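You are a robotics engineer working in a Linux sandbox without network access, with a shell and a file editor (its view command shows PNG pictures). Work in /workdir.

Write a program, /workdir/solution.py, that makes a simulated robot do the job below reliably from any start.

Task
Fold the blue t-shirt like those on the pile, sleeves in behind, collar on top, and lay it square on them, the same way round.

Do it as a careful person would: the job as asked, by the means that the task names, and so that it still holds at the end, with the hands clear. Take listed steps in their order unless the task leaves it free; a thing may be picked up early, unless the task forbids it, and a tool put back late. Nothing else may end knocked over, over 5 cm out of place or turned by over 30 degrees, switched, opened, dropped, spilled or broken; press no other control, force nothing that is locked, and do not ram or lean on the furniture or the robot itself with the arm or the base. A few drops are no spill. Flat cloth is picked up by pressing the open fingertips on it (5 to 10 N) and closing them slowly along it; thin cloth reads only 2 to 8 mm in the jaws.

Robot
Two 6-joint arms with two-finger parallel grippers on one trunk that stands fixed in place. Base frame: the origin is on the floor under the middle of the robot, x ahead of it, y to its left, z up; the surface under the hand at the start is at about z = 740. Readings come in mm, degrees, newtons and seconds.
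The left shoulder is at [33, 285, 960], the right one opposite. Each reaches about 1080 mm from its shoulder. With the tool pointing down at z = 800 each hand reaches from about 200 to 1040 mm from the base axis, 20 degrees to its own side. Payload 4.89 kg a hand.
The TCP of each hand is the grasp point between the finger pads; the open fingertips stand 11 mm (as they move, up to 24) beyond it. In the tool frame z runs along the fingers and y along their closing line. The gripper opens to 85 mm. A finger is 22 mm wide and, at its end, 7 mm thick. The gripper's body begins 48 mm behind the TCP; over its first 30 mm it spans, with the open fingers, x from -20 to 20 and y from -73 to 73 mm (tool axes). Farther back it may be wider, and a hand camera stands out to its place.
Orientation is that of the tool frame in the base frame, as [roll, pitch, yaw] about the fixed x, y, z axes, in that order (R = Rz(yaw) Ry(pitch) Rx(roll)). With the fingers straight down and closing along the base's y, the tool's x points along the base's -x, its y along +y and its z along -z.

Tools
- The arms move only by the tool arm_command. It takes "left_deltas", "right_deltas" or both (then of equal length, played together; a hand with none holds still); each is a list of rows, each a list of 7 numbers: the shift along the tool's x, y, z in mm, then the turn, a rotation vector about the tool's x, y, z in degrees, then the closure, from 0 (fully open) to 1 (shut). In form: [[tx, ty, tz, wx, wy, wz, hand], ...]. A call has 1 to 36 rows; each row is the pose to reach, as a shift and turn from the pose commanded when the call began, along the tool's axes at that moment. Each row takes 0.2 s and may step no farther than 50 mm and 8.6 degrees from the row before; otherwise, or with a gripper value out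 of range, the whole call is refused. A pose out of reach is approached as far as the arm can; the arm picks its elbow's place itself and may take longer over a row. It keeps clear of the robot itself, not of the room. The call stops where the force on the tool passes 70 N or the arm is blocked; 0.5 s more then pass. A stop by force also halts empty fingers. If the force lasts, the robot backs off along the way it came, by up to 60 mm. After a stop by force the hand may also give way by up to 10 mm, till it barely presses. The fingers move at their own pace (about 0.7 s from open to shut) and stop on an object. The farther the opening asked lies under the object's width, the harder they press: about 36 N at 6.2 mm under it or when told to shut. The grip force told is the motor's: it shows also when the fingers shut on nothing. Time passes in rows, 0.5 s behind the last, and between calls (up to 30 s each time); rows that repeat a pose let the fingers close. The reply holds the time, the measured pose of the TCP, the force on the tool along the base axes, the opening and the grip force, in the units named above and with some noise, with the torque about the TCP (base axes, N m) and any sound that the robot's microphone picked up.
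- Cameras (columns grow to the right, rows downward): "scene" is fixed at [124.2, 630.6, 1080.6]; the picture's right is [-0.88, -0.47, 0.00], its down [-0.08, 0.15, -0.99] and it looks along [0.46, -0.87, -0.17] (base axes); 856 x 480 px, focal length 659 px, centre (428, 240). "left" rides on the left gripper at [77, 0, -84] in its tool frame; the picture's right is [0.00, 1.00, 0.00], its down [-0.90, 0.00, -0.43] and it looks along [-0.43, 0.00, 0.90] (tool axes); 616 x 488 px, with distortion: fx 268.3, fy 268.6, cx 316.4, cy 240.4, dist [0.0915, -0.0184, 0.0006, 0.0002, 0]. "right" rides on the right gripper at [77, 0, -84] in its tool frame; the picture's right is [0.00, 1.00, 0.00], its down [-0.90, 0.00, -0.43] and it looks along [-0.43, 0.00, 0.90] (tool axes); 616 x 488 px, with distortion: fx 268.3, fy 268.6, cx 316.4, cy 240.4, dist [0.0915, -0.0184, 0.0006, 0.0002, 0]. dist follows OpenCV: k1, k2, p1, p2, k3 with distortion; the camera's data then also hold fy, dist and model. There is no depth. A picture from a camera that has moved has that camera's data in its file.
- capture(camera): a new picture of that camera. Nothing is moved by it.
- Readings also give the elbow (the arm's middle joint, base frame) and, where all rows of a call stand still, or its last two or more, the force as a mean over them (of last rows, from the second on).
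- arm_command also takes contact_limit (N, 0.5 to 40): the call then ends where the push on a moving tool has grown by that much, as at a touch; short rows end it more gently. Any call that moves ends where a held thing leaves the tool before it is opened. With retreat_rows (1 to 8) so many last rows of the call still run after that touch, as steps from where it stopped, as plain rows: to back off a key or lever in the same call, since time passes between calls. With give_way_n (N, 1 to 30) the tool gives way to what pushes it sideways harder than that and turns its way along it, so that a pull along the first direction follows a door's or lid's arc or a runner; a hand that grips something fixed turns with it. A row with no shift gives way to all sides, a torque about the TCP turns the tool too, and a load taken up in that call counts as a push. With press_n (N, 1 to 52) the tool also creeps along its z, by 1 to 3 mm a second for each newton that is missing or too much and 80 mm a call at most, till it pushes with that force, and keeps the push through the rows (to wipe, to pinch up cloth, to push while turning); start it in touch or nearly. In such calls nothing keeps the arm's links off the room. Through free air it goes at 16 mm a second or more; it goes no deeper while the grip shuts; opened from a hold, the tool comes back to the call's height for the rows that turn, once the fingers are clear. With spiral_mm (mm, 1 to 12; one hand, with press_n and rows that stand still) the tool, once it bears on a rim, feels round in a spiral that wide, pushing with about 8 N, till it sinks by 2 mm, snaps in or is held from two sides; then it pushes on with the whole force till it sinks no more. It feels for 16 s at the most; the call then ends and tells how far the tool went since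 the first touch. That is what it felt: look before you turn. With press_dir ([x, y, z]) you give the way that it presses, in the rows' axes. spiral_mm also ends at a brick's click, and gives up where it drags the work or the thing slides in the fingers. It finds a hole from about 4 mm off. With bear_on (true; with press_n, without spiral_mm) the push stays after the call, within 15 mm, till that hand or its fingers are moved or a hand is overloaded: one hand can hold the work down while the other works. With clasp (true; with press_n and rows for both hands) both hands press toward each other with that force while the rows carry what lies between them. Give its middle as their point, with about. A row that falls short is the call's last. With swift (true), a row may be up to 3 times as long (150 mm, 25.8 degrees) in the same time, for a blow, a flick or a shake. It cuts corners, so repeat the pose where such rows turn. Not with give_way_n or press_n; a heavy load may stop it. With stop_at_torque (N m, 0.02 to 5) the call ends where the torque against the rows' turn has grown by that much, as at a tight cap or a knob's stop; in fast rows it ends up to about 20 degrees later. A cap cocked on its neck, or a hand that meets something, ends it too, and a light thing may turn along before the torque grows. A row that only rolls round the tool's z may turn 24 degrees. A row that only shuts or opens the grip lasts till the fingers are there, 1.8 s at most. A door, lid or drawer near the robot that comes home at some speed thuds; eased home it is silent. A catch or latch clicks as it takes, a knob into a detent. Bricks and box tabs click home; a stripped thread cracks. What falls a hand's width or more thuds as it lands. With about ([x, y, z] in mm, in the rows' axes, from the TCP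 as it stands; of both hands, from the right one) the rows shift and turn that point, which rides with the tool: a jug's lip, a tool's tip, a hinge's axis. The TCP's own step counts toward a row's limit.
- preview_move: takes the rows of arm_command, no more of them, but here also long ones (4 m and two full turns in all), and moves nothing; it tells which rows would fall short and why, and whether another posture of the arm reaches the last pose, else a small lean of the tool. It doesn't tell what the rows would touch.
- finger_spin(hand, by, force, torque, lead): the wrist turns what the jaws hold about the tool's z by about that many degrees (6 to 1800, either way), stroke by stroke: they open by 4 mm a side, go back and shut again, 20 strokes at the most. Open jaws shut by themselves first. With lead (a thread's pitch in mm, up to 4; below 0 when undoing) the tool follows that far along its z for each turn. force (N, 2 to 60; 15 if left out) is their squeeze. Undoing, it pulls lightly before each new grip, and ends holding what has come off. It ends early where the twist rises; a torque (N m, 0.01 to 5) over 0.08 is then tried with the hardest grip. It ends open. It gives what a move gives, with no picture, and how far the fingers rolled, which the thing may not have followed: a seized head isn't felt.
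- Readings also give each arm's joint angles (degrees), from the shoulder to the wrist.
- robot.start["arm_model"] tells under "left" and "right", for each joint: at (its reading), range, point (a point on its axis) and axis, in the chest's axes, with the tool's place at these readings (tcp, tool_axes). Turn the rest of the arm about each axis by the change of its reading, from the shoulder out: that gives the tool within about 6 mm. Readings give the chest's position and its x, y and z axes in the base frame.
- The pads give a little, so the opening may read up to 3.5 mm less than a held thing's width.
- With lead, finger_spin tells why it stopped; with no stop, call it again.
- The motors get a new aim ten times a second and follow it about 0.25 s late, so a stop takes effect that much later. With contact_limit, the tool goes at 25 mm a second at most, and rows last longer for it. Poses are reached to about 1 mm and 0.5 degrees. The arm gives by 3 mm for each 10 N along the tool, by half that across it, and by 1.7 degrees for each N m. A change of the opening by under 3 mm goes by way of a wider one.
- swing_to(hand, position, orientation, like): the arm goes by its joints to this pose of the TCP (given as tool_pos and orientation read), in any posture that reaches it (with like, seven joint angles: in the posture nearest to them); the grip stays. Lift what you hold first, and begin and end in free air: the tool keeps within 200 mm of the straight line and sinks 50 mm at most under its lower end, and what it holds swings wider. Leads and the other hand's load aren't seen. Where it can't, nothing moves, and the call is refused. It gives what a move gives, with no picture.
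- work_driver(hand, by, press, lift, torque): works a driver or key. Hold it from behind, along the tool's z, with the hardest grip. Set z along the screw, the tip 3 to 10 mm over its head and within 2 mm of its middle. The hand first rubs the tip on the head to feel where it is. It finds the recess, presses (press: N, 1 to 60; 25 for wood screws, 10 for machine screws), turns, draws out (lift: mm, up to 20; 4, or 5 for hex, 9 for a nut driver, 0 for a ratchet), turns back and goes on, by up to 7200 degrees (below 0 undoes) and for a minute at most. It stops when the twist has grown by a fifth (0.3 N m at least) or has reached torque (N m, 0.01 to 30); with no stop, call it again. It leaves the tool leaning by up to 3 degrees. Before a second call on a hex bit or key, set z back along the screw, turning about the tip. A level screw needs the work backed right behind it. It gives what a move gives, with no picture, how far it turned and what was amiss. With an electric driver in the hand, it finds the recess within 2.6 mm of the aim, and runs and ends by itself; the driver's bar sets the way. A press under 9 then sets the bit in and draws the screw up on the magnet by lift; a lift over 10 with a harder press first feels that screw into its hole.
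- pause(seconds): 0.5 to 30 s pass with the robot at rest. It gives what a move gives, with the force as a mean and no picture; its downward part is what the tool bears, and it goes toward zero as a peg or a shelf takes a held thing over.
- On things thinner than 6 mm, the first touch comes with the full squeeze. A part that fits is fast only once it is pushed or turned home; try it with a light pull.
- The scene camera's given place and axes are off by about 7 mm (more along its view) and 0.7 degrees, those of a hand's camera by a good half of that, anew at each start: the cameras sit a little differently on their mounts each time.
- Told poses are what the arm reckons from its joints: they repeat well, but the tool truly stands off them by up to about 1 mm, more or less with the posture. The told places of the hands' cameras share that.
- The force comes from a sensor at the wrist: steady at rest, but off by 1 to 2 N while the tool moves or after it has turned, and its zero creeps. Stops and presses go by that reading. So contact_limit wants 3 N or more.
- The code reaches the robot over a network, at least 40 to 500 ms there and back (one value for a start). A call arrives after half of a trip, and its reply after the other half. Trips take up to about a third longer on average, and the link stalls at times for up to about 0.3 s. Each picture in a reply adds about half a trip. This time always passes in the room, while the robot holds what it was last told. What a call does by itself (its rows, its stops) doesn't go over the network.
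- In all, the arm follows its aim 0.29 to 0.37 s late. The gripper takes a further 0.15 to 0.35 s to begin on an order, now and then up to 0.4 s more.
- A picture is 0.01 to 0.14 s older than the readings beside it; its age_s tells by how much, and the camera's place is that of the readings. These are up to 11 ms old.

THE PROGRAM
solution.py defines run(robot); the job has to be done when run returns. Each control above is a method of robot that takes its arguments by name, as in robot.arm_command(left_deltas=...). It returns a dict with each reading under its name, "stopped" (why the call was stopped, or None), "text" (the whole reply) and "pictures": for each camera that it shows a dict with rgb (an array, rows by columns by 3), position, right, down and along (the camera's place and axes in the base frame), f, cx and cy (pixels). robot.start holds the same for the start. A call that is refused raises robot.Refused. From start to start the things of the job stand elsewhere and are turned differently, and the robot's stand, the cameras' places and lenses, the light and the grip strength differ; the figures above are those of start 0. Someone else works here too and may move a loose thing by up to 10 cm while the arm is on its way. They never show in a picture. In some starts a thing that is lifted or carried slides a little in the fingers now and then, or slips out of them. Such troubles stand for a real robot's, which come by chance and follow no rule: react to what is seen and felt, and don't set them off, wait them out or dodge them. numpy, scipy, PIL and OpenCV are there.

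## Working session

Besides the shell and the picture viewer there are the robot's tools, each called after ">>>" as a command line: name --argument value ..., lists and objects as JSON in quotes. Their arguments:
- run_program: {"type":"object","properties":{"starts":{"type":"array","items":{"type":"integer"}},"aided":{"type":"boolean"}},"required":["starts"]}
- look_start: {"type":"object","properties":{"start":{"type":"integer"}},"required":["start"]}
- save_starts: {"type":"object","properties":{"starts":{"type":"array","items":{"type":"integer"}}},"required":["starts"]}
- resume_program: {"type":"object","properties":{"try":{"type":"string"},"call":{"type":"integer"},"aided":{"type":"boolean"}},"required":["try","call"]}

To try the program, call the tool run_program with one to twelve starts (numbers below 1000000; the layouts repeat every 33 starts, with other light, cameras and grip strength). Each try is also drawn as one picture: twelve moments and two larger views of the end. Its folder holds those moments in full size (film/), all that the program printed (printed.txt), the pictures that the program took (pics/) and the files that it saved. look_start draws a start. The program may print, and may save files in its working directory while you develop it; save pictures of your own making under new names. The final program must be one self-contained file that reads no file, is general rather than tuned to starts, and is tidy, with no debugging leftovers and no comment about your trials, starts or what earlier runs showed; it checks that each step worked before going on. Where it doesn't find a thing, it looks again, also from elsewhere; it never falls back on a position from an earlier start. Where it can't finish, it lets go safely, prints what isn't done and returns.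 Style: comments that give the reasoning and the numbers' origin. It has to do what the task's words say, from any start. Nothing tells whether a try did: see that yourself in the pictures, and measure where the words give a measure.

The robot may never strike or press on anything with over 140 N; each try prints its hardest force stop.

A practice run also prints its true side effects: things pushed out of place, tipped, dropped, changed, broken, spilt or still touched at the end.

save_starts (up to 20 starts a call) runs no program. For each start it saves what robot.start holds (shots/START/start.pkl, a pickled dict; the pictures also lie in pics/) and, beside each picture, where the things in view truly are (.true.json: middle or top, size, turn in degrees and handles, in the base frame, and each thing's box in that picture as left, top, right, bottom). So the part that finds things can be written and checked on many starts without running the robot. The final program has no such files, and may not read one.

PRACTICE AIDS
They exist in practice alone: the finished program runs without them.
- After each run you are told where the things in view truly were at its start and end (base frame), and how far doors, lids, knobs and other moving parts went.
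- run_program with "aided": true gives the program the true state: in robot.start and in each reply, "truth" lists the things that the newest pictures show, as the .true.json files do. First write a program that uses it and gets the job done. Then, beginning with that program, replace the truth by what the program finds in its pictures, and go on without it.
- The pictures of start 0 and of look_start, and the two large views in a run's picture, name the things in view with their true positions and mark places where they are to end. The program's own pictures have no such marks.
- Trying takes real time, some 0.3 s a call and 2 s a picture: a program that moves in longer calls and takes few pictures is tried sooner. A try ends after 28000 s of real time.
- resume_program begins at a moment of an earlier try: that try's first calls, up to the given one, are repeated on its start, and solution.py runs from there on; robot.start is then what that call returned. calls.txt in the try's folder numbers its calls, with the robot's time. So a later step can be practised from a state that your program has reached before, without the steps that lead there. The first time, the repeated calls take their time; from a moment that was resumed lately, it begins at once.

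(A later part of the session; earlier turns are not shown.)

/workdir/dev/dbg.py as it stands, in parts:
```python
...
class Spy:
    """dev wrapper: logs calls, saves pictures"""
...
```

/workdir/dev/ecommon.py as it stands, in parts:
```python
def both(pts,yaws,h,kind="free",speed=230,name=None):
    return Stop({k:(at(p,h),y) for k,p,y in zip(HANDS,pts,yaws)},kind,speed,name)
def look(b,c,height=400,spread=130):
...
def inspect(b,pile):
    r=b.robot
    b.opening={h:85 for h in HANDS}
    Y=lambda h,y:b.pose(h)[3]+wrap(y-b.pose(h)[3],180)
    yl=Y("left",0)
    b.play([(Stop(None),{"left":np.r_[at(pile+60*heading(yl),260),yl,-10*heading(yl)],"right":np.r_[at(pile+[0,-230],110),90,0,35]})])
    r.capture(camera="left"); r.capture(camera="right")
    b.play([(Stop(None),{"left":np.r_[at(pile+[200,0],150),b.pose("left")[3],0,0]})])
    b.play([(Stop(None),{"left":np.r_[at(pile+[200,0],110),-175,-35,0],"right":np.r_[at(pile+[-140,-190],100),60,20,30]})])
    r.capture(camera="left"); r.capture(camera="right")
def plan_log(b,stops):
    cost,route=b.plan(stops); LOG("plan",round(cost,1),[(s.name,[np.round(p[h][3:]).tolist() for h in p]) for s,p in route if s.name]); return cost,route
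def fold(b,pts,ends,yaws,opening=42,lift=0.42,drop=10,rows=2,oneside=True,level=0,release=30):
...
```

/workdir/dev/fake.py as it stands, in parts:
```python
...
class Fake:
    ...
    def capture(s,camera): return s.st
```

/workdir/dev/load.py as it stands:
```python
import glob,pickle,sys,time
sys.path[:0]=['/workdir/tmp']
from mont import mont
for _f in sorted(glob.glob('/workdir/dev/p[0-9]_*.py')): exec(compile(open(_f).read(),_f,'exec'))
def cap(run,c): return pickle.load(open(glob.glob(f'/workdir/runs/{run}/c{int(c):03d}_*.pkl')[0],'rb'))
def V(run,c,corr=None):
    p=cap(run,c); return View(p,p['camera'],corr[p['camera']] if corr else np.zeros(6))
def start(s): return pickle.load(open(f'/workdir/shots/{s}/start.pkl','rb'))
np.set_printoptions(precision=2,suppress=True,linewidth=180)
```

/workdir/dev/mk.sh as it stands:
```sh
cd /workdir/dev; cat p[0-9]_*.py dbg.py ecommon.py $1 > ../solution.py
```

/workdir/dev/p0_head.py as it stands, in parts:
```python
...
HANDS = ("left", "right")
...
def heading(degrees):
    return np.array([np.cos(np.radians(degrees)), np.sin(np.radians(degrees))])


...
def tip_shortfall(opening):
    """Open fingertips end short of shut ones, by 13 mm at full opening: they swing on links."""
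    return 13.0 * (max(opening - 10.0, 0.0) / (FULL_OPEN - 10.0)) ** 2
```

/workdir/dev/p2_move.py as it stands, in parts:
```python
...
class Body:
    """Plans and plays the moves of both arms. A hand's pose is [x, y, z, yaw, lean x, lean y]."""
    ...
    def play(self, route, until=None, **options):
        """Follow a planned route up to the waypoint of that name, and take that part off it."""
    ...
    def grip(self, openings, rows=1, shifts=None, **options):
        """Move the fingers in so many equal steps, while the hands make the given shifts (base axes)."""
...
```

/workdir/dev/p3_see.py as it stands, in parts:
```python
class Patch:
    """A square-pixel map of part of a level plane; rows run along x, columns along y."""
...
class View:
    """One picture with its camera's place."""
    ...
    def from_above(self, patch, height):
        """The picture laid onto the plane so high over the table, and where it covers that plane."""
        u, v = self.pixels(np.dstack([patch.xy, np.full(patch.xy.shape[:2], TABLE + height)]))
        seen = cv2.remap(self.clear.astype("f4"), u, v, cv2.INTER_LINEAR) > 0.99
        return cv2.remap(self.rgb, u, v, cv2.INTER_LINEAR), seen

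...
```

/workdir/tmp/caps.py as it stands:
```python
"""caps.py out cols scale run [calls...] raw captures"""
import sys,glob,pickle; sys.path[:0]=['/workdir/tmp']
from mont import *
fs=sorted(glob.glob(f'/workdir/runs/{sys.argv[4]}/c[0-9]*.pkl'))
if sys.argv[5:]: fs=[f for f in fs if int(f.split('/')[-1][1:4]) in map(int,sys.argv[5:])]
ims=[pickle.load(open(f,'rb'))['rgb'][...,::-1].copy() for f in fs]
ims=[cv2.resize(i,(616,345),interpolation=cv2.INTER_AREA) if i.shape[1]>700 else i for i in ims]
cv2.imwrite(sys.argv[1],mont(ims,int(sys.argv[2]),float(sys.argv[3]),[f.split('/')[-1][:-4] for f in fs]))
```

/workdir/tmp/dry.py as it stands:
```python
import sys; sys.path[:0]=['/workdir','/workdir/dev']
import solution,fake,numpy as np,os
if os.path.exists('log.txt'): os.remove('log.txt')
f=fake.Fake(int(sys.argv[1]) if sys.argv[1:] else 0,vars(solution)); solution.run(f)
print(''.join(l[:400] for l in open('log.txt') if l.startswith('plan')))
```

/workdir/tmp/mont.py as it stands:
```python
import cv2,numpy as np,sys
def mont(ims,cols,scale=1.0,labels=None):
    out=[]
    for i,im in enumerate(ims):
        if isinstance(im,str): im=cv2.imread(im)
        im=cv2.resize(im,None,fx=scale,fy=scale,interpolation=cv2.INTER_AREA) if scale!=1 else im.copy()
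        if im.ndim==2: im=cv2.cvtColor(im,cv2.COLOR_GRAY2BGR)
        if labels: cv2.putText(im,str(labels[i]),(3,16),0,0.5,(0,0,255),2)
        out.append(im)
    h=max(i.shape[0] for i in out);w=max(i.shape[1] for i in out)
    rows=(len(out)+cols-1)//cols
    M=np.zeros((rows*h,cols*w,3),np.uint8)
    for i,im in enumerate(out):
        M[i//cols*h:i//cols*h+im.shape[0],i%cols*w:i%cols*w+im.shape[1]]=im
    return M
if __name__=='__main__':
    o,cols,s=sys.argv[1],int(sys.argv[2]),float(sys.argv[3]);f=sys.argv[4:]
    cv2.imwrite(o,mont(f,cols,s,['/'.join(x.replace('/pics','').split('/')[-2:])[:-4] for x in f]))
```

View /workdir/tmp/a.png

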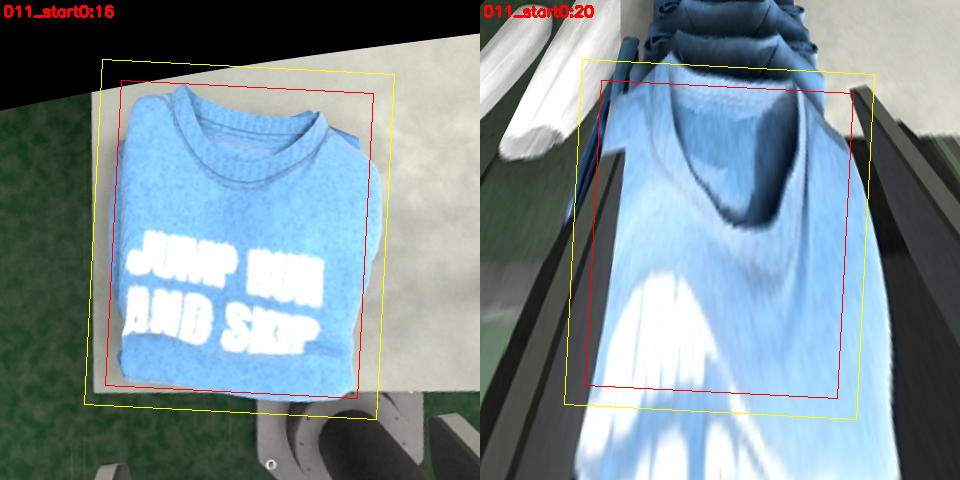

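View /workdir/runs/011_start0/film.png

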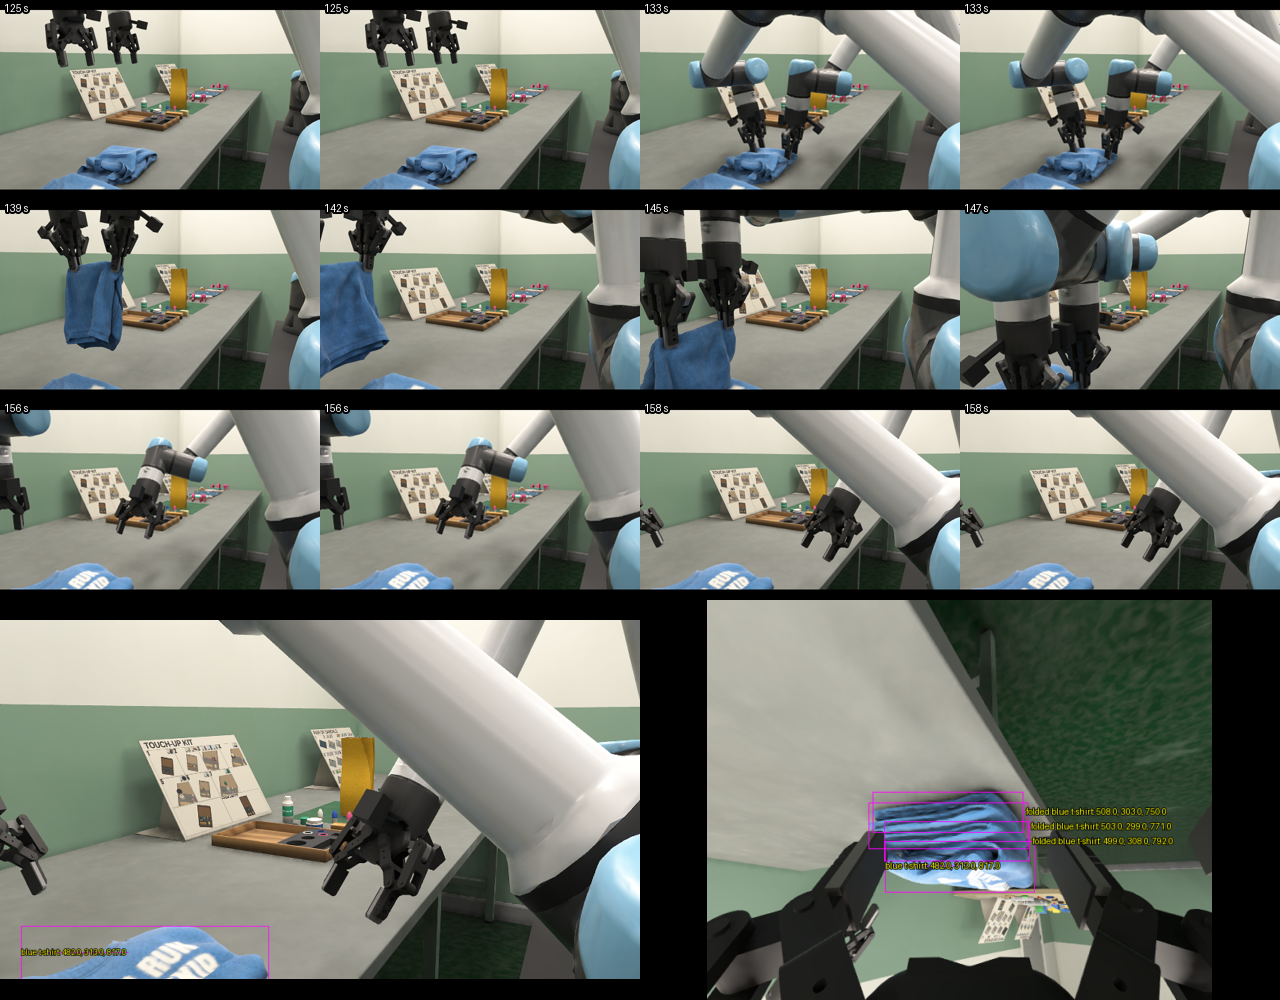

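```bash
cd /workdir
grep capture runs/011_start0/log.txt | cut -c1-250 | sed -n '1p;5p'; for s in 0 12 1 4; do grep -E "^(14|20|30) capture" runs/006_start$s/log.txt | cut -c1-250; done
python3 - <<'E'
exec(open('/workdir/dev/load.py').read())
ims=[]
for r,c in (('006_start0',3),('006_start0',14),('006_start0',26),('006_start12',3),('006_start12',14),('006_start12',26)):
    p=cap(r,c); v=View(p,p['camera']); t=[t for t in p['truth'] if t['name']=='blue t-shirt'][0]
    P=Patch(t['centre'],250 if c>3 else 180,1.0 if c>3 else .72); im=v.from_above(P,5)[0]
    g=cv2.createCLAHE(4.0,(3,3)).apply(im[...,0]); g=cv2.cvtColor(g,cv2.COLOR_GRAY2BGR)
    for q,col in zip(t['own_corners']+[t['neck']],[(0,0,255),(0,160,255),(0,255,0),(255,0,0),(255,0,255)]):
        cv2.circle(g,tuple(np.rint((q[:2]-P.origin)[::-1]/P.step).astype(int).tolist()),4,col,2)
    ims.append(g[::-1,::-1])
cv2.imwrite('/workdir/tmp/a.png',mont(ims,3))
E
```

```text
6 capture scene {'own_corners': [[609.0, 152.0, 839.0], [516.0, 165.0, 863.0], [557.0, 147.0, 926.0], [524.0, 130.0, 933.0]], 'neck': [566.0, 132.0, 837.0], 'lies_open': 0.09, 'top_z': 1064.0}
16 capture left {'own_corners': [[585.0, 412.0, 781.0], [549.0, 251.0, 808.0], [511.0, 309.0, 807.0], [534.0, 265.0, 815.0]], 'neck': [599.0, 305.0, 804.0], 'lies_open': 0.28, 'top_z': 843.0}
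14 capture right {'own_corners': [[608.0, -305.0, 742.0], [357.0, -159.0, 742.0], [459.0, -17.0, 741.0], [775.0, -61.0, 741.0]], 'neck': [599.0, 105.0, 742.0], 'lies_open': 0.74, 'top_z': 781.0}
20 capture scene {'own_corners': [[740.0, 126.0, 1160.0], [472.0, 120.0, 1153.0], [424.0, 174.0, 834.0], [798.0, 193.0, 830.0]], 'neck': [574.0, 182.0, 756.0], 'lies_open': 0.18, 'top_z': 1169.0}
30 capture right {'own_corners': [[745.0, -268.0, 742.0], [471.0, -286.0, 744.0], [432.0, 48.0, 767.0], [811.0, 78.0, 749.0]], 'neck': [569.0, 144.0, 742.0], 'lies_open': 0.87, 'top_z': 773.0}
14 capture right {'own_corners': [[504.0, -350.0, 742.0], [253.0, -211.0, 744.0], [342.0, -48.0, 741.0], [676.0, -104.0, 741.0]], 'neck': [510.0, 51.0, 742.0], 'lies_open': 0.73, 'top_z': 778.0}
20 capture scene {'own_corners': [[641.0, 80.0, 1154.0], [379.0, 67.0, 1165.0], [324.0, 117.0, 834.0], [686.0, 102.0, 819.0]], 'neck': [466.0, 110.0, 756.0], 'lies_open': 0.16, 'top_z': 1173.0}
30 capture right {'own_corners': [[640.0, -314.0, 747.0], [371.0, -328.0, 742.0], [353.0, 19.0, 779.0], [702.0, 29.0, 750.0]], 'neck': [468.0, 97.0, 742.0], 'lies_open': 0.85, 'top_z': 781.0}
14 capture right {'own_corners': [[526.0, -361.0, 743.0], [254.0, -242.0, 746.0], [353.0, -56.0, 741.0], [678.0, -120.0, 741.0]], 'neck': [501.0, 47.0, 742.0], 'lies_open': 0.75, 'top_z': 777.0}
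20 capture scene {'own_corners': [[576.0, -373.0, 923.0], [287.0, -391.0, 956.0], [310.0, -366.0, 1153.0], [702.0, -359.0, 1152.0]], 'neck': [489.0, -334.0, 1049.0], 'lies_open': 0.17, 'top_z': 1181.0}
30 capture right {'own_corners': [[610.0, -163.0, 743.0], [296.0, -200.0, 750.0], [301.0, 25.0, 748.0], [639.0, 101.0, 747.0]], 'neck': [461.0, -28.0, 742.0], 'lies_open': 0.58, 'top_z': 778.0}
14 capture right {'own_corners': [[557.0, -419.0, 742.0], [307.0, -266.0, 742.0], [402.0, -125.0, 754.0], [725.0, -170.0, 741.0]], 'neck': [551.0, -11.0, 742.0], 'lies_open': 0.73, 'top_z': 785.0}
20 capture scene {'own_corners': [[604.0, -414.0, 937.0], [323.0, -440.0, 1008.0], [361.0, -414.0, 1173.0], [753.0, -420.0, 1148.0]], 'neck': [558.0, -390.0, 1038.0], 'lies_open': 0.19, 'top_z': 1183.0}
30 capture right {'own_corners': [[623.0, -239.0, 742.0], [337.0, -178.0, 749.0], [359.0, -15.0, 767.0], [767.0, -8.0, 741.0]], 'neck': [560.0, -83.0, 742.0], 'lies_open': 0.57, 'top_z': 781.0}
```

View /workdir/tmp/a.png

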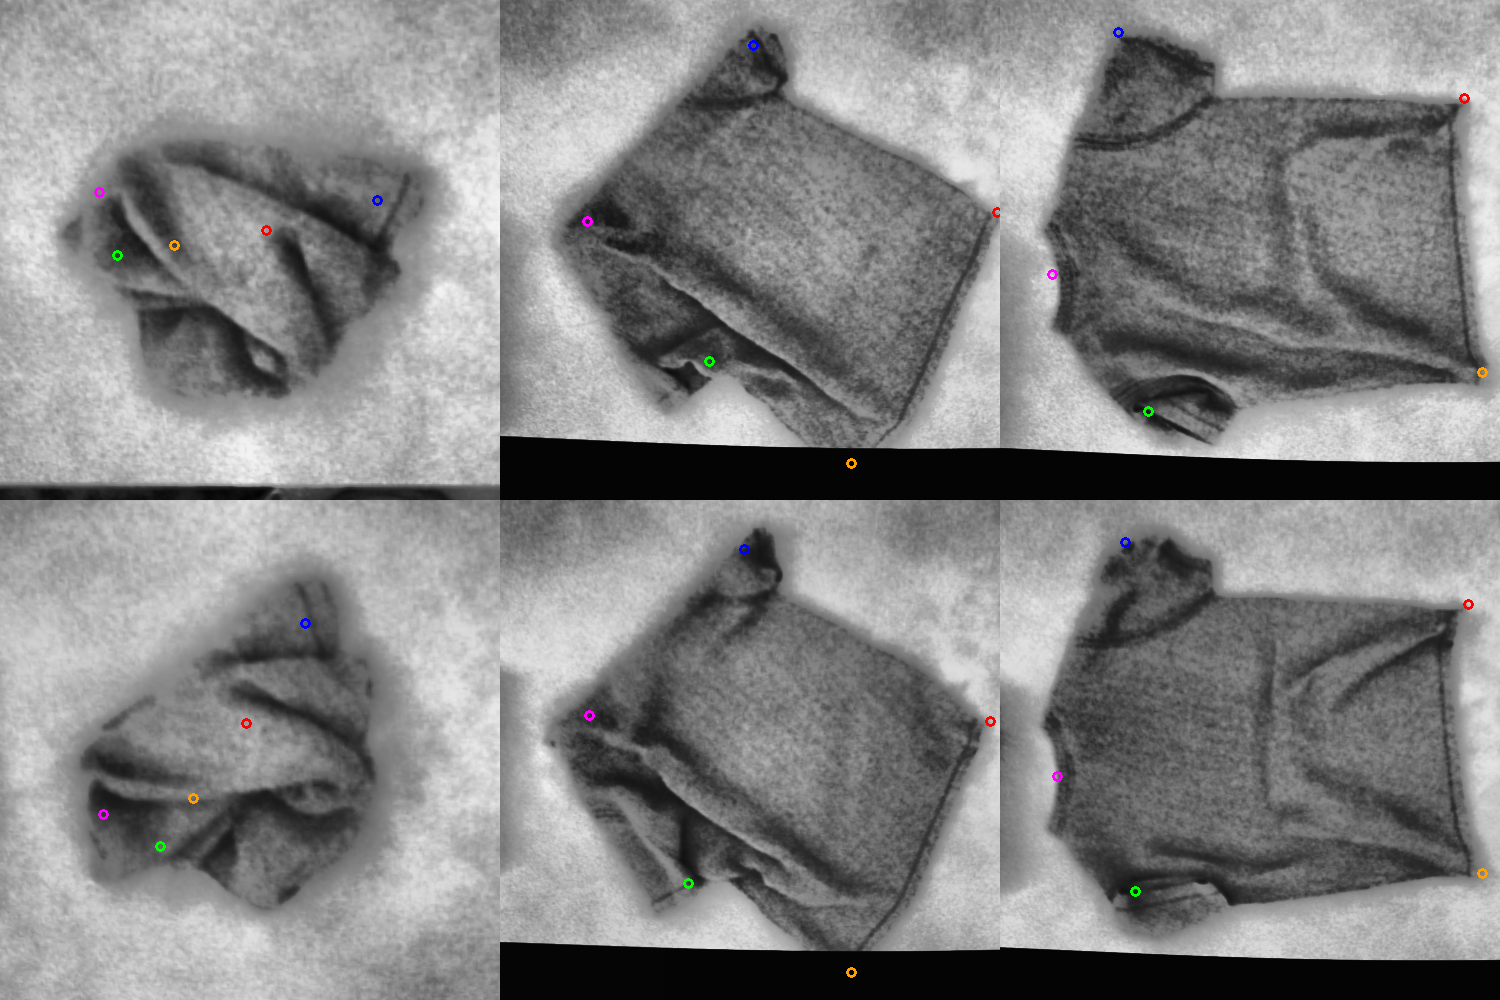

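```bash
cd /workdir/dev; cat >> ecommon.py <<'E'
def stroke(b,P,E,yaw,force=4,speed=100):
    b.opening={h:0 for h in HANDS}
    cost,route=plan_log(b,[both(P,[yaw]*2,50,"low",name="over"),both(P,[yaw]*2,6,"low",120,"down"),both(E,[yaw]*2,6,"low",speed,"end"),both(E,[yaw]*2,50,"low")])
    b.play(route,"down"); b.play(route,"end",press_n=force); b.play(route)
def carry(b,O,phi,L,pile,pdir,W=125,w=205,op=46,inset=32,far=115):
    r=b.robot; d=heading(pdir); n=heading(pdir+90); v=-heading(phi); u=heading(phi-90)
    pts=[O+(L-inset+op/2)*v+s*W/2*u for s in(1,-1)]; held=[p-op/2*v for p in pts]; yaws=[phi-90]*2; y2=[pdir+90]*2
    line=lambda s:[pile+s*d+k*W/2*n for k in(1,-1)]
    up=[p-.8*w*v for p in held]; c=(up[0]+up[1])/4+(pile+125*d)/2; m=(yaws[0]+y2[0])/2
    stops=[both(pts,yaws,90,"pinch",name="over"),both(pts,yaws,8-tip_shortfall(op),"pinch",120,"down"),
      both([p-.3*w*v for p in held],yaws,.68*w,"low",150),both(up,yaws,w+20,"low",speed=150),both(up,yaws,w+100,"low",speed=150,name="hang"),
      both([c+k*W/2*heading(m) for k in(1,-1)],[m,m],w+100,"low",180),
      both(line(far+10),y2,w+100,"low",speed=180,name="above"),
      both(line(far),y2,w+62,"low",speed=100),both(line(far-.55*w),y2,62+.62*w,"low",speed=120,name="turn"),both(line(far-w),y2,62+15,"low",120,"laid"),both(line(far-w),y2,160,"low",name="up")]
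    cost,route=plan_log(b,stops)
    b.opening={h:op for h in HANDS}
    b.play(route,"over"); b.play(route,"down"); b.grip({h:0 for h in HANDS},7,{h:np.r_[-v*op/2,0] for h in HANDS},press_n=7)
    for k in("hang","above","turn","laid"):
        b.play(route,k); r.capture(camera="scene")
    b.grip({h:30 for h in HANDS}); b.play(route)
E
cat > e9.py <<'E'
def run(robot):
    r=Spy(robot); b=Body(r); pile=np.array([499.,308])
    b.ground=lambda xy:np.where((np.abs(xy-pile)<[125,105]).all(-1),805.,740.)
    O=np.array([561.,147]); phi=94.5; v=-heading(phi); u=heading(phi-90)
    r.capture(camera="scene")
    for s in(1,-1):
        stroke(b,[O+k*v+s*84*u for k in(190,270)],[O+k*v+s*84*u for k in(55,410)],phi-90)
    look(b,O+205*v-[30,0],300,110); r.capture(camera="scene")
    P=[O+402*v+s*62*u for s in(1,-1)]; E=[O+75*v+s*62*u for s in(1,-1)]
    fold(b,P,E,[phi-90]*2,42,0.42,34,rows=5,level=4)
    carry(b,O,phi,214,pile,-3,w=210)
    inspect(b,pile)
E
sed -i 's/,-175,-35,0\]/,-160,-35,0]/' ecommon.py; sh mk.sh e9.py; cd ../tmp; python3 dry.py | grep -v '!!' | cut -c1-150
```

```text
plan 3.2 [('over', [[4.0, 0.0, -24.0], [4.0, 0.0, 24.0]]), ('down', [[4.0, 0.0, -24.0], [4.0, 0.0, 24.0]]), ('end', [[4.0, 0.0, 0.0], [4.0, 0.0, 0.0]]
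plan 3.2 [('over', [[4.0, 0.0, -24.0], [5.0, 0.0, 24.0]]), ('down', [[4.0, 0.0, -24.0], [5.0, 0.0, 24.0]]), ('end', [[4.0, 0.0, 0.0], [5.0, 0.0, 0.0]]
plan 3.6 [('over', [[-176.0, 0.0, 0.0], [4.0, 16.0, 0.0]]), ('down', [[-176.0, 0.0, 0.0], [4.0, 16.0, 0.0]]), ('a45', [[-176.0, 0.0, 0.0], [4.0, 12.0,
plan 4.1 [('over', [[4.0, 8.0, 0.0], [5.0, -16.0, 0.0]]), ('down', [[4.0, 8.0, 0.0], [5.0, -16.0, 0.0]]), ('a45', [[4.0, 12.0, 0.0], [5.0, -12.0, -12.
plan 3.7 [('over', [[-176.0, -8.0, 0.0], [4.0, 8.0, 0.0]]), ('down', [[-176.0, -8.0, 0.0], [4.0, 8.0, 0.0]]), ('hang', [[-176.0, -12.0, 0.0], [4.0, 12
```

>>> resume_program --try "007_start0" --call 52 --aided true

```text
start 0: the program ran to its end; ended at 163 s after 39 calls; force stops 0; side effects: none; picture: runs/012_start0/film.png
truly, at the start (base frame, mm): blue t-shirt middle [524.0, -29.0, 766.0], its own corners (two of the hem, then the upper outer ends) [[538.0, -41.0, 741.0], [527.0, 25.0, 741.0], [520.0, 66.0, 745.0], [559.0, -121.0, 741.0]], the middle of its top edge [565.0, 79.0, 741.0], 24% lying open; folded blue t-shirt middle [499.0, 308.0, 792.0], turned -93.0 degrees; folded blue t-shirt middle [503.0, 299.0, 771.0], turned -92.0 degrees; touch-up case middle [785.0, -445.0, 755.0], turned -90.0 degrees
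truly, at the end (base frame, mm): blue t-shirt middle [523.0, 215.0, 800.0], its own corners (two of the hem, then the upper outer ends) [[473.0, 186.0, 813.0], [455.0, 241.0, 826.0], [552.0, 206.0, 755.0], [567.0, 165.0, 767.0]], the middle of its top edge [547.0, 170.0, 742.0], 23% lying open; folded blue t-shirt middle [499.0, 308.0, 792.0], turned -93.0 degrees; folded blue t-shirt middle [503.0, 299.0, 771.0], turned -92.0 degrees; folded blue t-shirt middle [508.0, 303.0, 750.0], turned -95.0 degrees
```

```bash
cd /workdir; R=$(ls runs | tail -1); grep -E "press|capture sc" runs/$R/log.txt | cut -c1-220; python3 tmp/caps.py tmp/b.png 4 0.65 $R
```

```text
1 capture scene {'own_corners': [[619.0, -282.0, 760.0], [571.0, -274.0, 758.0], [561.0, 62.0, 774.0], [534.0, 45.0, 753.0]], 'neck': [576.0, 141.0, 742.0], 'lies_open': 0.49, 'top_z': 779.0}
3 arm_c 9 {'press_n': 4} t=106.5 w=19 |L p 649 94 767 f 0.3 -2.7 7.7 g 0.0 |R p 677 -252 764 f -0.1 0.2 0.1 g 0.0
6 arm_c 9 {'press_n': 4} t=112.7 w=34 |L p 482 82 766 f 1.5 -2.7 6.3 g 0.0 |R p 510 -266 764 f -1.7 3.2 4.7 g 0.0
11 capture scene {'own_corners': [[524.0, -151.0, 757.0], [503.0, -137.0, 756.0], [582.0, 140.0, 770.0], [539.0, 128.0, 757.0]], 'neck': [579.0, 206.0, 742.0], 'lies_open': 0.42, 'top_z': 786.0}
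15 arm_c 5 {'press_n': 6} t=126.3 w=46 |L p 653 -228 768 f -1.5 -2.8 -3.4 g 0.0 |R p 523 -238 767 f -0.5 0.4 -0.6 g 0.0
17 capture scene {'own_corners': [[524.0, -151.0, 757.0], [503.0, -137.0, 756.0], [582.0, 140.0, 770.0], [539.0, 128.0, 757.0]], 'neck': [579.0, 206.0, 742.0], 'lies_open': 0.42, 'top_z': 786.0}
22 arm_c 7 {'press_n': 7} t=139.3 w=66 |L p 641 -31 765 f -2.5 -5.9 7.3 g 0.0 |R p 511 -40 769 f -0.1 -2.6 7.2 g 5.8
24 capture scene {'own_corners': [[444.0, 103.0, 936.0], [470.0, 86.0, 1028.0], [526.0, 175.0, 779.0], [480.0, 169.0, 807.0]], 'neck': [529.0, 184.0, 742.0], 'lies_open': 0.13, 'top_z': 1065.0}
26 capture scene {'own_corners': [[651.0, 180.0, 936.0], [659.0, 205.0, 1029.0], [545.0, 203.0, 784.0], [567.0, 166.0, 806.0]], 'neck': [548.0, 171.0, 745.0], 'lies_open': 0.11, 'top_z': 1069.0}
28 capture scene {'own_corners': [[541.0, 186.0, 829.0], [535.0, 213.0, 917.0], [549.0, 205.0, 760.0], [568.0, 167.0, 773.0]], 'neck': [547.0, 170.0, 742.0], 'lies_open': 0.16, 'top_z': 954.0}
30 capture scene {'own_corners': [[472.0, 184.0, 816.0], [442.0, 230.0, 838.0], [552.0, 206.0, 755.0], [567.0, 165.0, 767.0]], 'neck': [547.0, 170.0, 742.0], 'lies_open': 0.22, 'top_z': 875.0}
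```

View /workdir/tmp/b.png

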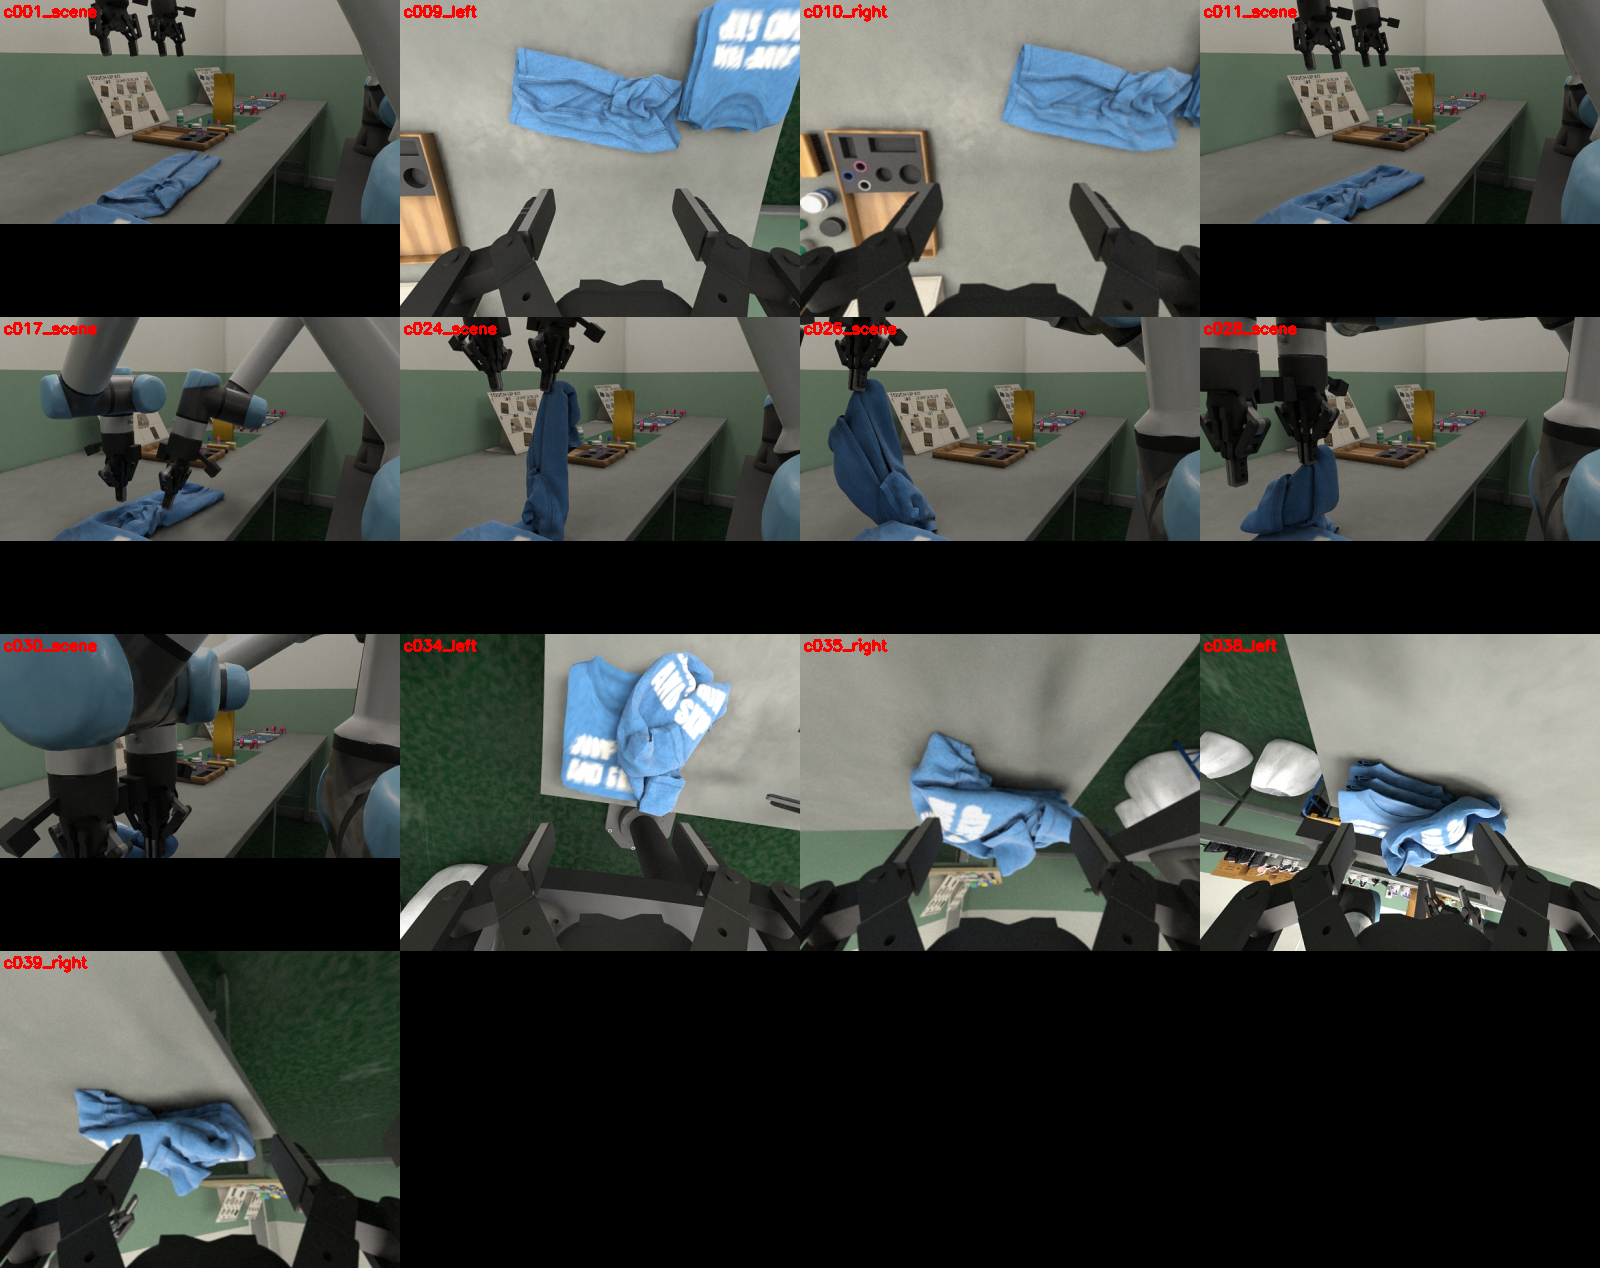

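```bash
cd /workdir/dev
cat > e9.py <<'E'
def run(robot):
    r=Spy(robot); b=Body(r); pile=np.array([499.,308])
    b.ground=lambda xy:np.where((np.abs(xy-pile)<[125,105]).all(-1),805.,740.)
    O=np.array([561.,147]); phi=94.5; v=-heading(phi); u=heading(phi-90)
    r.capture(camera="scene"); stops=[]
    for k in(412,385,358,330,300,270):
        P=[O+k*v+s*79*u for s in(1,-1)]
        stops+=[both(P,[phi]*2,28,"low"),both(P,[phi]*2,0,"low",100,"p"),both(P,[phi]*2,28,"low")]
    b.opening={h:0 for h in HANDS}
    cost,route=plan_log(b,stops)
    while route: b.play(route,"p")
    look(b,O+205*v-[30,0],300,110); r.capture(camera="scene")
    P=[O+402*v+s*62*u for s in(1,-1)]; E=[O+75*v+s*62*u for s in(1,-1)]
    fold(b,P,E,[phi-90]*2,42,0.42,34,rows=5,level=4)
    carry(b,O,phi,214,pile,-3,w=210)
    inspect(b,pile)
E
sh mk.sh e9.py; cd ../tmp; python3 dry.py | grep -v '!!' | cut -c1-150
```

```text
plan 2.4 [('p', [[-86.0, 0.0, -12.0], [-86.0, 0.0, 0.0]]), ('p', [[-86.0, 0.0, -12.0], [-86.0, 0.0, 0.0]]), ('p', [[-86.0, 0.0, -12.0], [-86.0, 0.0, 0
plan 3.6 [('over', [[-176.0, 0.0, 0.0], [4.0, 16.0, 0.0]]), ('down', [[-176.0, 0.0, 0.0], [4.0, 16.0, 0.0]]), ('a45', [[-176.0, 0.0, 0.0], [4.0, 12.0,
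plan 4.1 [('over', [[4.0, 8.0, 0.0], [5.0, -16.0, 0.0]]), ('down', [[4.0, 8.0, 0.0], [5.0, -16.0, 0.0]]), ('a45', [[4.0, 12.0, 0.0], [5.0, -12.0, -12.
plan 3.7 [('over', [[-176.0, -8.0, 0.0], [4.0, 8.0, 0.0]]), ('down', [[-176.0, -8.0, 0.0], [4.0, 8.0, 0.0]]), ('hang', [[-176.0, -12.0, 0.0], [4.0, 12
```

>>> resume_program --try "007_start0" --call 52 --aided true

```text
start 0: the program ran to its end; ended at 167 s after 40 calls; force stops 0; side effects: none; picture: runs/013_start0/film.png
truly, at the start (base frame, mm): blue t-shirt middle [524.0, -29.0, 766.0], its own corners (two of the hem, then the upper outer ends) [[538.0, -41.0, 741.0], [527.0, 25.0, 741.0], [520.0, 66.0, 745.0], [559.0, -121.0, 741.0]], the middle of its top edge [565.0, 79.0, 741.0], 24% lying open; folded blue t-shirt middle [499.0, 308.0, 792.0], turned -93.0 degrees; folded blue t-shirt middle [503.0, 299.0, 771.0], turned -92.0 degrees; touch-up case middle [785.0, -445.0, 755.0], turned -90.0 degrees
truly, at the end (base frame, mm): blue t-shirt middle [465.0, 313.0, 817.0], its own corners (two of the hem, then the upper outer ends) [[508.0, 384.0, 823.0], [590.0, 238.0, 815.0], [469.0, 312.0, 803.0], [499.0, 280.0, 803.0]], the middle of its top edge [579.0, 324.0, 804.0], 26% lying open; folded blue t-shirt middle [499.0, 308.0, 792.0], turned -93.0 degrees; folded blue t-shirt middle [503.0, 299.0, 771.0], turned -92.0 degrees; folded blue t-shirt middle [508.0, 303.0, 750.0], turned -95.0 degrees
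```

```bash
cd /workdir; R=$(ls runs | tail -1); sed -n 3,6p runs/$R/log.txt; grep -E "press|capture sc" runs/$R/log.txt | cut -c1-220; python3 tmp/caps.py tmp/b.png 4 0.65 $R
```

```text
2 arm_c 17  t=105.6 w=6 |L p 673 -253 768 f -3.8 -0.4 6.7 g 0.0 |R p 515 -270 766 f -2.2 5.3 0.4 g 0.0
3 arm_c 4  t=107.1 w=10 |L p 670 -226 768 f -4.5 -1.4 15.5 g 0.0 |R p 513 -242 766 f -2.3 5.1 1.6 g 0.0
4 arm_c 4  t=108.6 w=16 |L p 668 -199 768 f -6.6 -0.8 23.6 g 0.0 |R p 510 -217 766 f -5.5 4.0 12.2 g 0.0
5 arm_c 4  t=110.1 w=21 |L p 665 -171 768 f -10.1 -2.9 34.5 g 0.0 |R p 508 -188 766 f -0.6 5.3 0.3 g 0.0
1 capture scene {'own_corners': [[619.0, -282.0, 760.0], [571.0, -274.0, 758.0], [561.0, 62.0, 774.0], [534.0, 45.0, 753.0]], 'neck': [576.0, 141.0, 742.0], 'lies_open': 0.49, 'top_z': 779.0}
12 capture scene {'own_corners': [[642.0, -148.0, 747.0], [605.0, -191.0, 757.0], [559.0, 67.0, 775.0], [532.0, 50.0, 753.0]], 'neck': [574.0, 146.0, 742.0], 'lies_open': 0.4, 'top_z': 796.0}
16 arm_c 5 {'press_n': 6} t=127.8 w=50 |L p 654 -228 769 f -2.0 -3.3 -3.7 g 0.0 |R p 523 -237 768 f -0.3 1.2 -0.9 g 0.0
18 capture scene {'own_corners': [[642.0, -148.0, 747.0], [605.0, -191.0, 757.0], [559.0, 67.0, 775.0], [532.0, 50.0, 753.0]], 'neck': [574.0, 146.0, 742.0], 'lies_open': 0.4, 'top_z': 796.0}
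23 arm_c 7 {'press_n': 7} t=142.5 w=77 |L p 641 -30 770 f -2.0 -5.9 8.6 g 6.5 |R p 511 -40 769 f 0.7 -1.1 9.9 g 7.2
25 capture scene {'own_corners': [[628.0, 98.0, 973.0], [533.0, 60.0, 869.0], [559.0, 183.0, 931.0], [538.0, 149.0, 928.0]], 'neck': [574.0, 143.0, 850.0], 'lies_open': 0.12, 'top_z': 1071.0}
27 capture scene {'own_corners': [[668.0, 371.0, 977.0], [690.0, 264.0, 870.0], [577.0, 312.0, 935.0], [606.0, 288.0, 926.0]], 'neck': [618.0, 320.0, 854.0], 'lies_open': 0.12, 'top_z': 1073.0}
29 capture scene {'own_corners': [[548.0, 377.0, 861.0], [622.0, 244.0, 797.0], [472.0, 313.0, 806.0], [502.0, 279.0, 807.0]], 'neck': [590.0, 325.0, 804.0], 'lies_open': 0.17, 'top_z': 954.0}
31 capture scene {'own_corners': [[502.0, 384.0, 824.0], [587.0, 254.0, 828.0], [469.0, 312.0, 803.0], [498.0, 280.0, 803.0]], 'neck': [578.0, 324.0, 804.0], 'lies_open': 0.25, 'top_z': 851.0}
```

View /workdir/tmp/b.png

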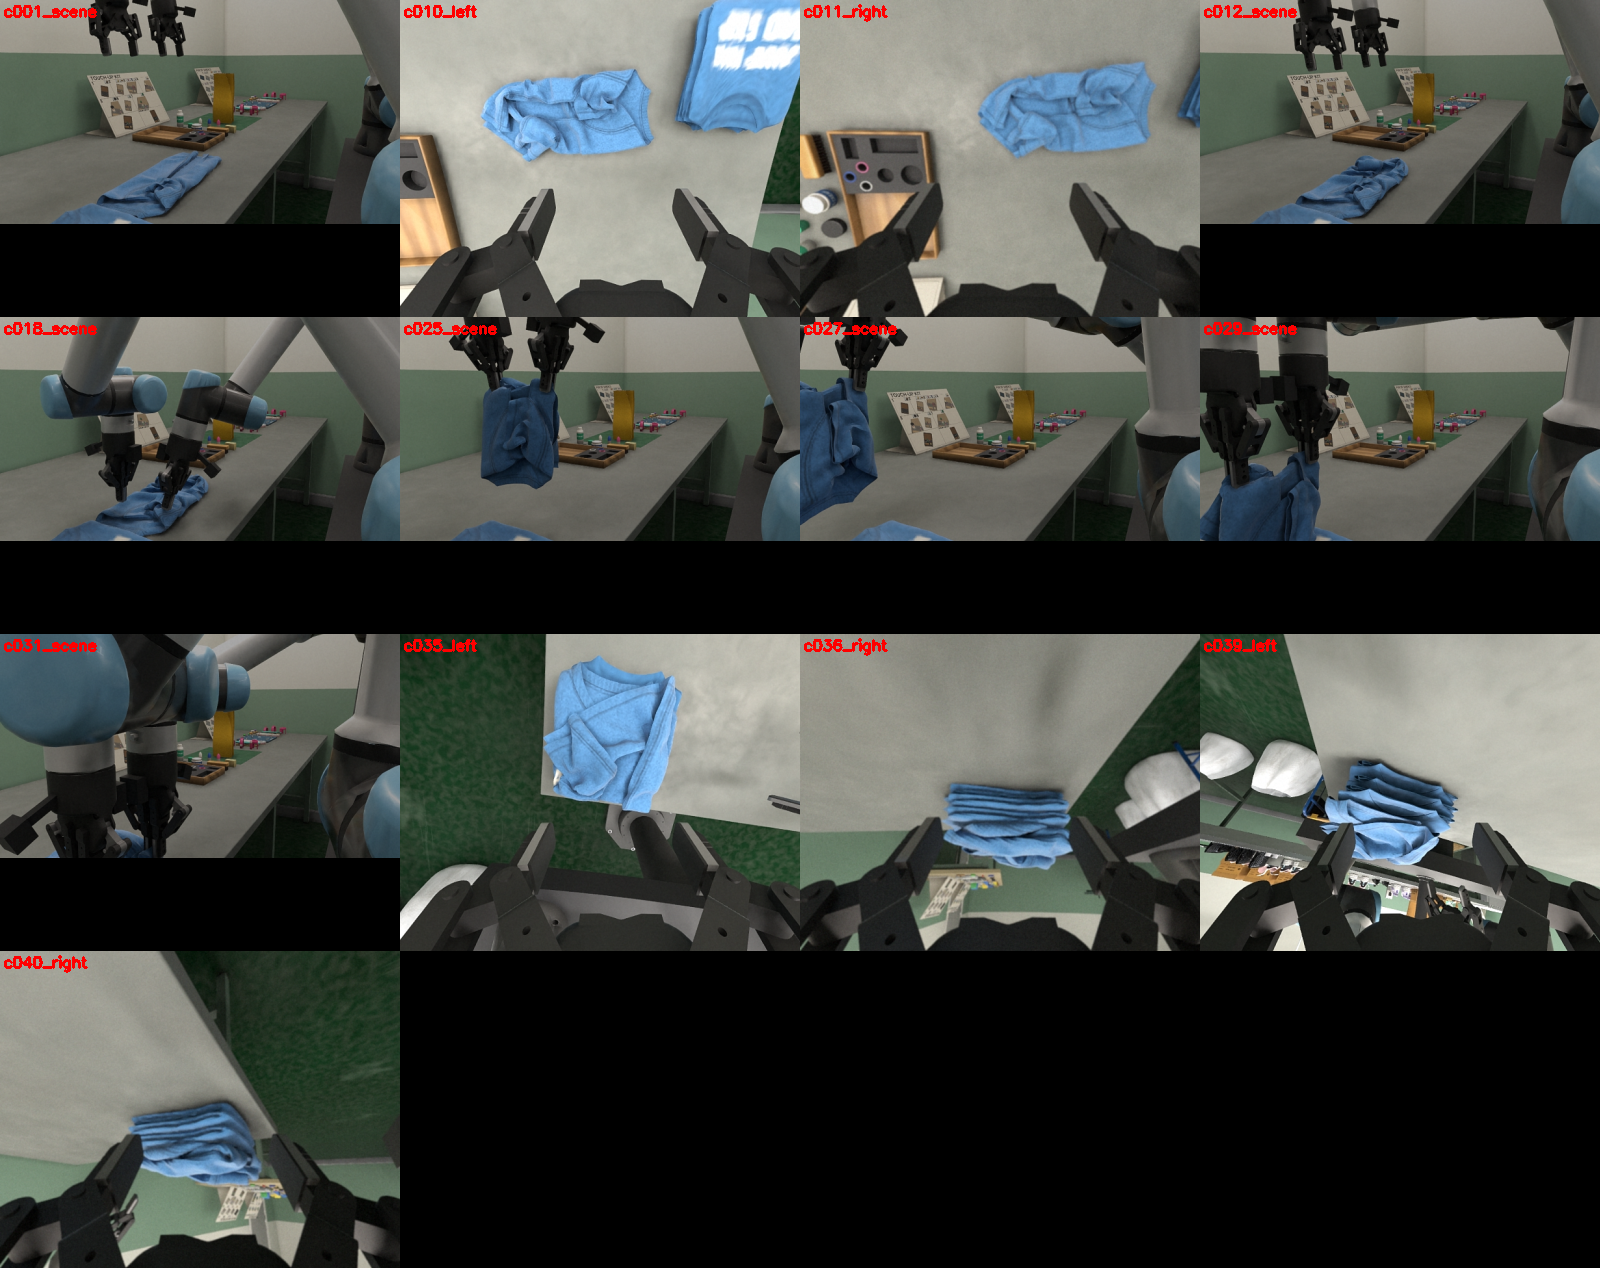

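```bash
cd /workdir/dev
python3 - <<'E'
s=open('e9.py').read()
s=s.replace('both(P,[phi]*2,28,"low"),both(P,[phi]*2,0,"low",100,"p"),both(P,[phi]*2,28,"low")','both(P,[phi]*2,40,"low",name="p"),both(P,[phi]*2,0,"low",100,"p"),both(P,[phi]*2,40,"low",name="p")')
open('e9.py','w').write(s)
E
sh mk.sh e9.py
```

```text
(no output)
```

>>> resume_program --try "007_start0" --call 52 --aided true

```text
start 0: the program ran to its end; ended at 177 s after 51 calls; force stops 0; side effects: none; picture: runs/014_start0/film.png
truly, at the start (base frame, mm): blue t-shirt middle [524.0, -29.0, 766.0], its own corners (two of the hem, then the upper outer ends) [[538.0, -41.0, 741.0], [527.0, 25.0, 741.0], [520.0, 66.0, 745.0], [559.0, -121.0, 741.0]], the middle of its top edge [565.0, 79.0, 741.0], 24% lying open; folded blue t-shirt middle [499.0, 308.0, 792.0], turned -93.0 degrees; folded blue t-shirt middle [503.0, 299.0, 771.0], turned -92.0 degrees; touch-up case middle [785.0, -445.0, 755.0], turned -90.0 degrees
truly, at the end (base frame, mm): blue t-shirt middle [481.0, 309.0, 816.0], its own corners (two of the hem, then the upper outer ends) [[570.0, 362.0, 806.0], [523.0, 197.0, 787.0], [522.0, 308.0, 805.0], [537.0, 264.0, 805.0]], the middle of its top edge [610.0, 316.0, 804.0], 31% lying open; folded blue t-shirt middle [499.0, 308.0, 792.0], turned -93.0 degrees; folded blue t-shirt middle [503.0, 299.0, 771.0], turned -92.0 degrees; folded blue t-shirt middle [508.0, 303.0, 750.0], turned -95.0 degrees
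```

```bash
cd /workdir; R=$(ls runs | tail -1); grep -E "press|capture sc" runs/$R/log.txt | cut -c1-220; python3 tmp/caps.py tmp/b.png 4 0.65 $R
```

```text
1 capture scene {'own_corners': [[619.0, -282.0, 760.0], [571.0, -274.0, 758.0], [561.0, 62.0, 774.0], [534.0, 45.0, 753.0]], 'neck': [576.0, 141.0, 742.0], 'lies_open': 0.49, 'top_z': 779.0}
23 capture scene {'own_corners': [[620.0, -282.0, 760.0], [567.0, -272.0, 757.0], [564.0, 60.0, 774.0], [534.0, 45.0, 753.0]], 'neck': [576.0, 141.0, 742.0], 'lies_open': 0.5, 'top_z': 779.0}
27 arm_c 5 {'press_n': 6} t=139.3 w=60 |L p 654 -230 769 f -2.0 -7.2 8.1 g 7.2 |R p 523 -238 768 f -0.7 -0.4 6.1 g 2.9
29 capture scene {'own_corners': [[594.0, 49.0, 781.0], [532.0, 60.0, 797.0], [561.0, 66.0, 759.0], [534.0, 44.0, 749.0]], 'neck': [576.0, 141.0, 742.0], 'lies_open': 0.26, 'top_z': 799.0}
34 arm_c 7 {'press_n': 7} t=152.9 w=112 |L p 641 -32 772 f -2.8 -7.5 7.5 g 7.6 |R p 510 -40 772 f -0.2 -2.2 6.8 g 7.6
36 capture scene {'own_corners': [[592.0, 154.0, 860.0], [485.0, 143.0, 881.0], [558.0, 148.0, 914.0], [529.0, 122.0, 920.0]], 'neck': [572.0, 116.0, 833.0], 'lies_open': 0.09, 'top_z': 1071.0}
38 capture scene {'own_corners': [[611.0, 362.0, 860.0], [606.0, 233.0, 878.0], [613.0, 314.0, 914.0], [630.0, 281.0, 910.0]], 'neck': [641.0, 316.0, 837.0], 'lies_open': 0.09, 'top_z': 1074.0}
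40 capture scene {'own_corners': [[581.0, 360.0, 807.0], [549.0, 227.0, 804.0], [529.0, 307.0, 806.0], [553.0, 267.0, 803.0]], 'neck': [620.0, 315.0, 766.0], 'lies_open': 0.19, 'top_z': 952.0}
42 capture scene {'own_corners': [[569.0, 362.0, 806.0], [522.0, 196.0, 789.0], [522.0, 308.0, 806.0], [537.0, 265.0, 807.0]], 'neck': [610.0, 316.0, 804.0], 'lies_open': 0.3, 'top_z': 840.0}
```

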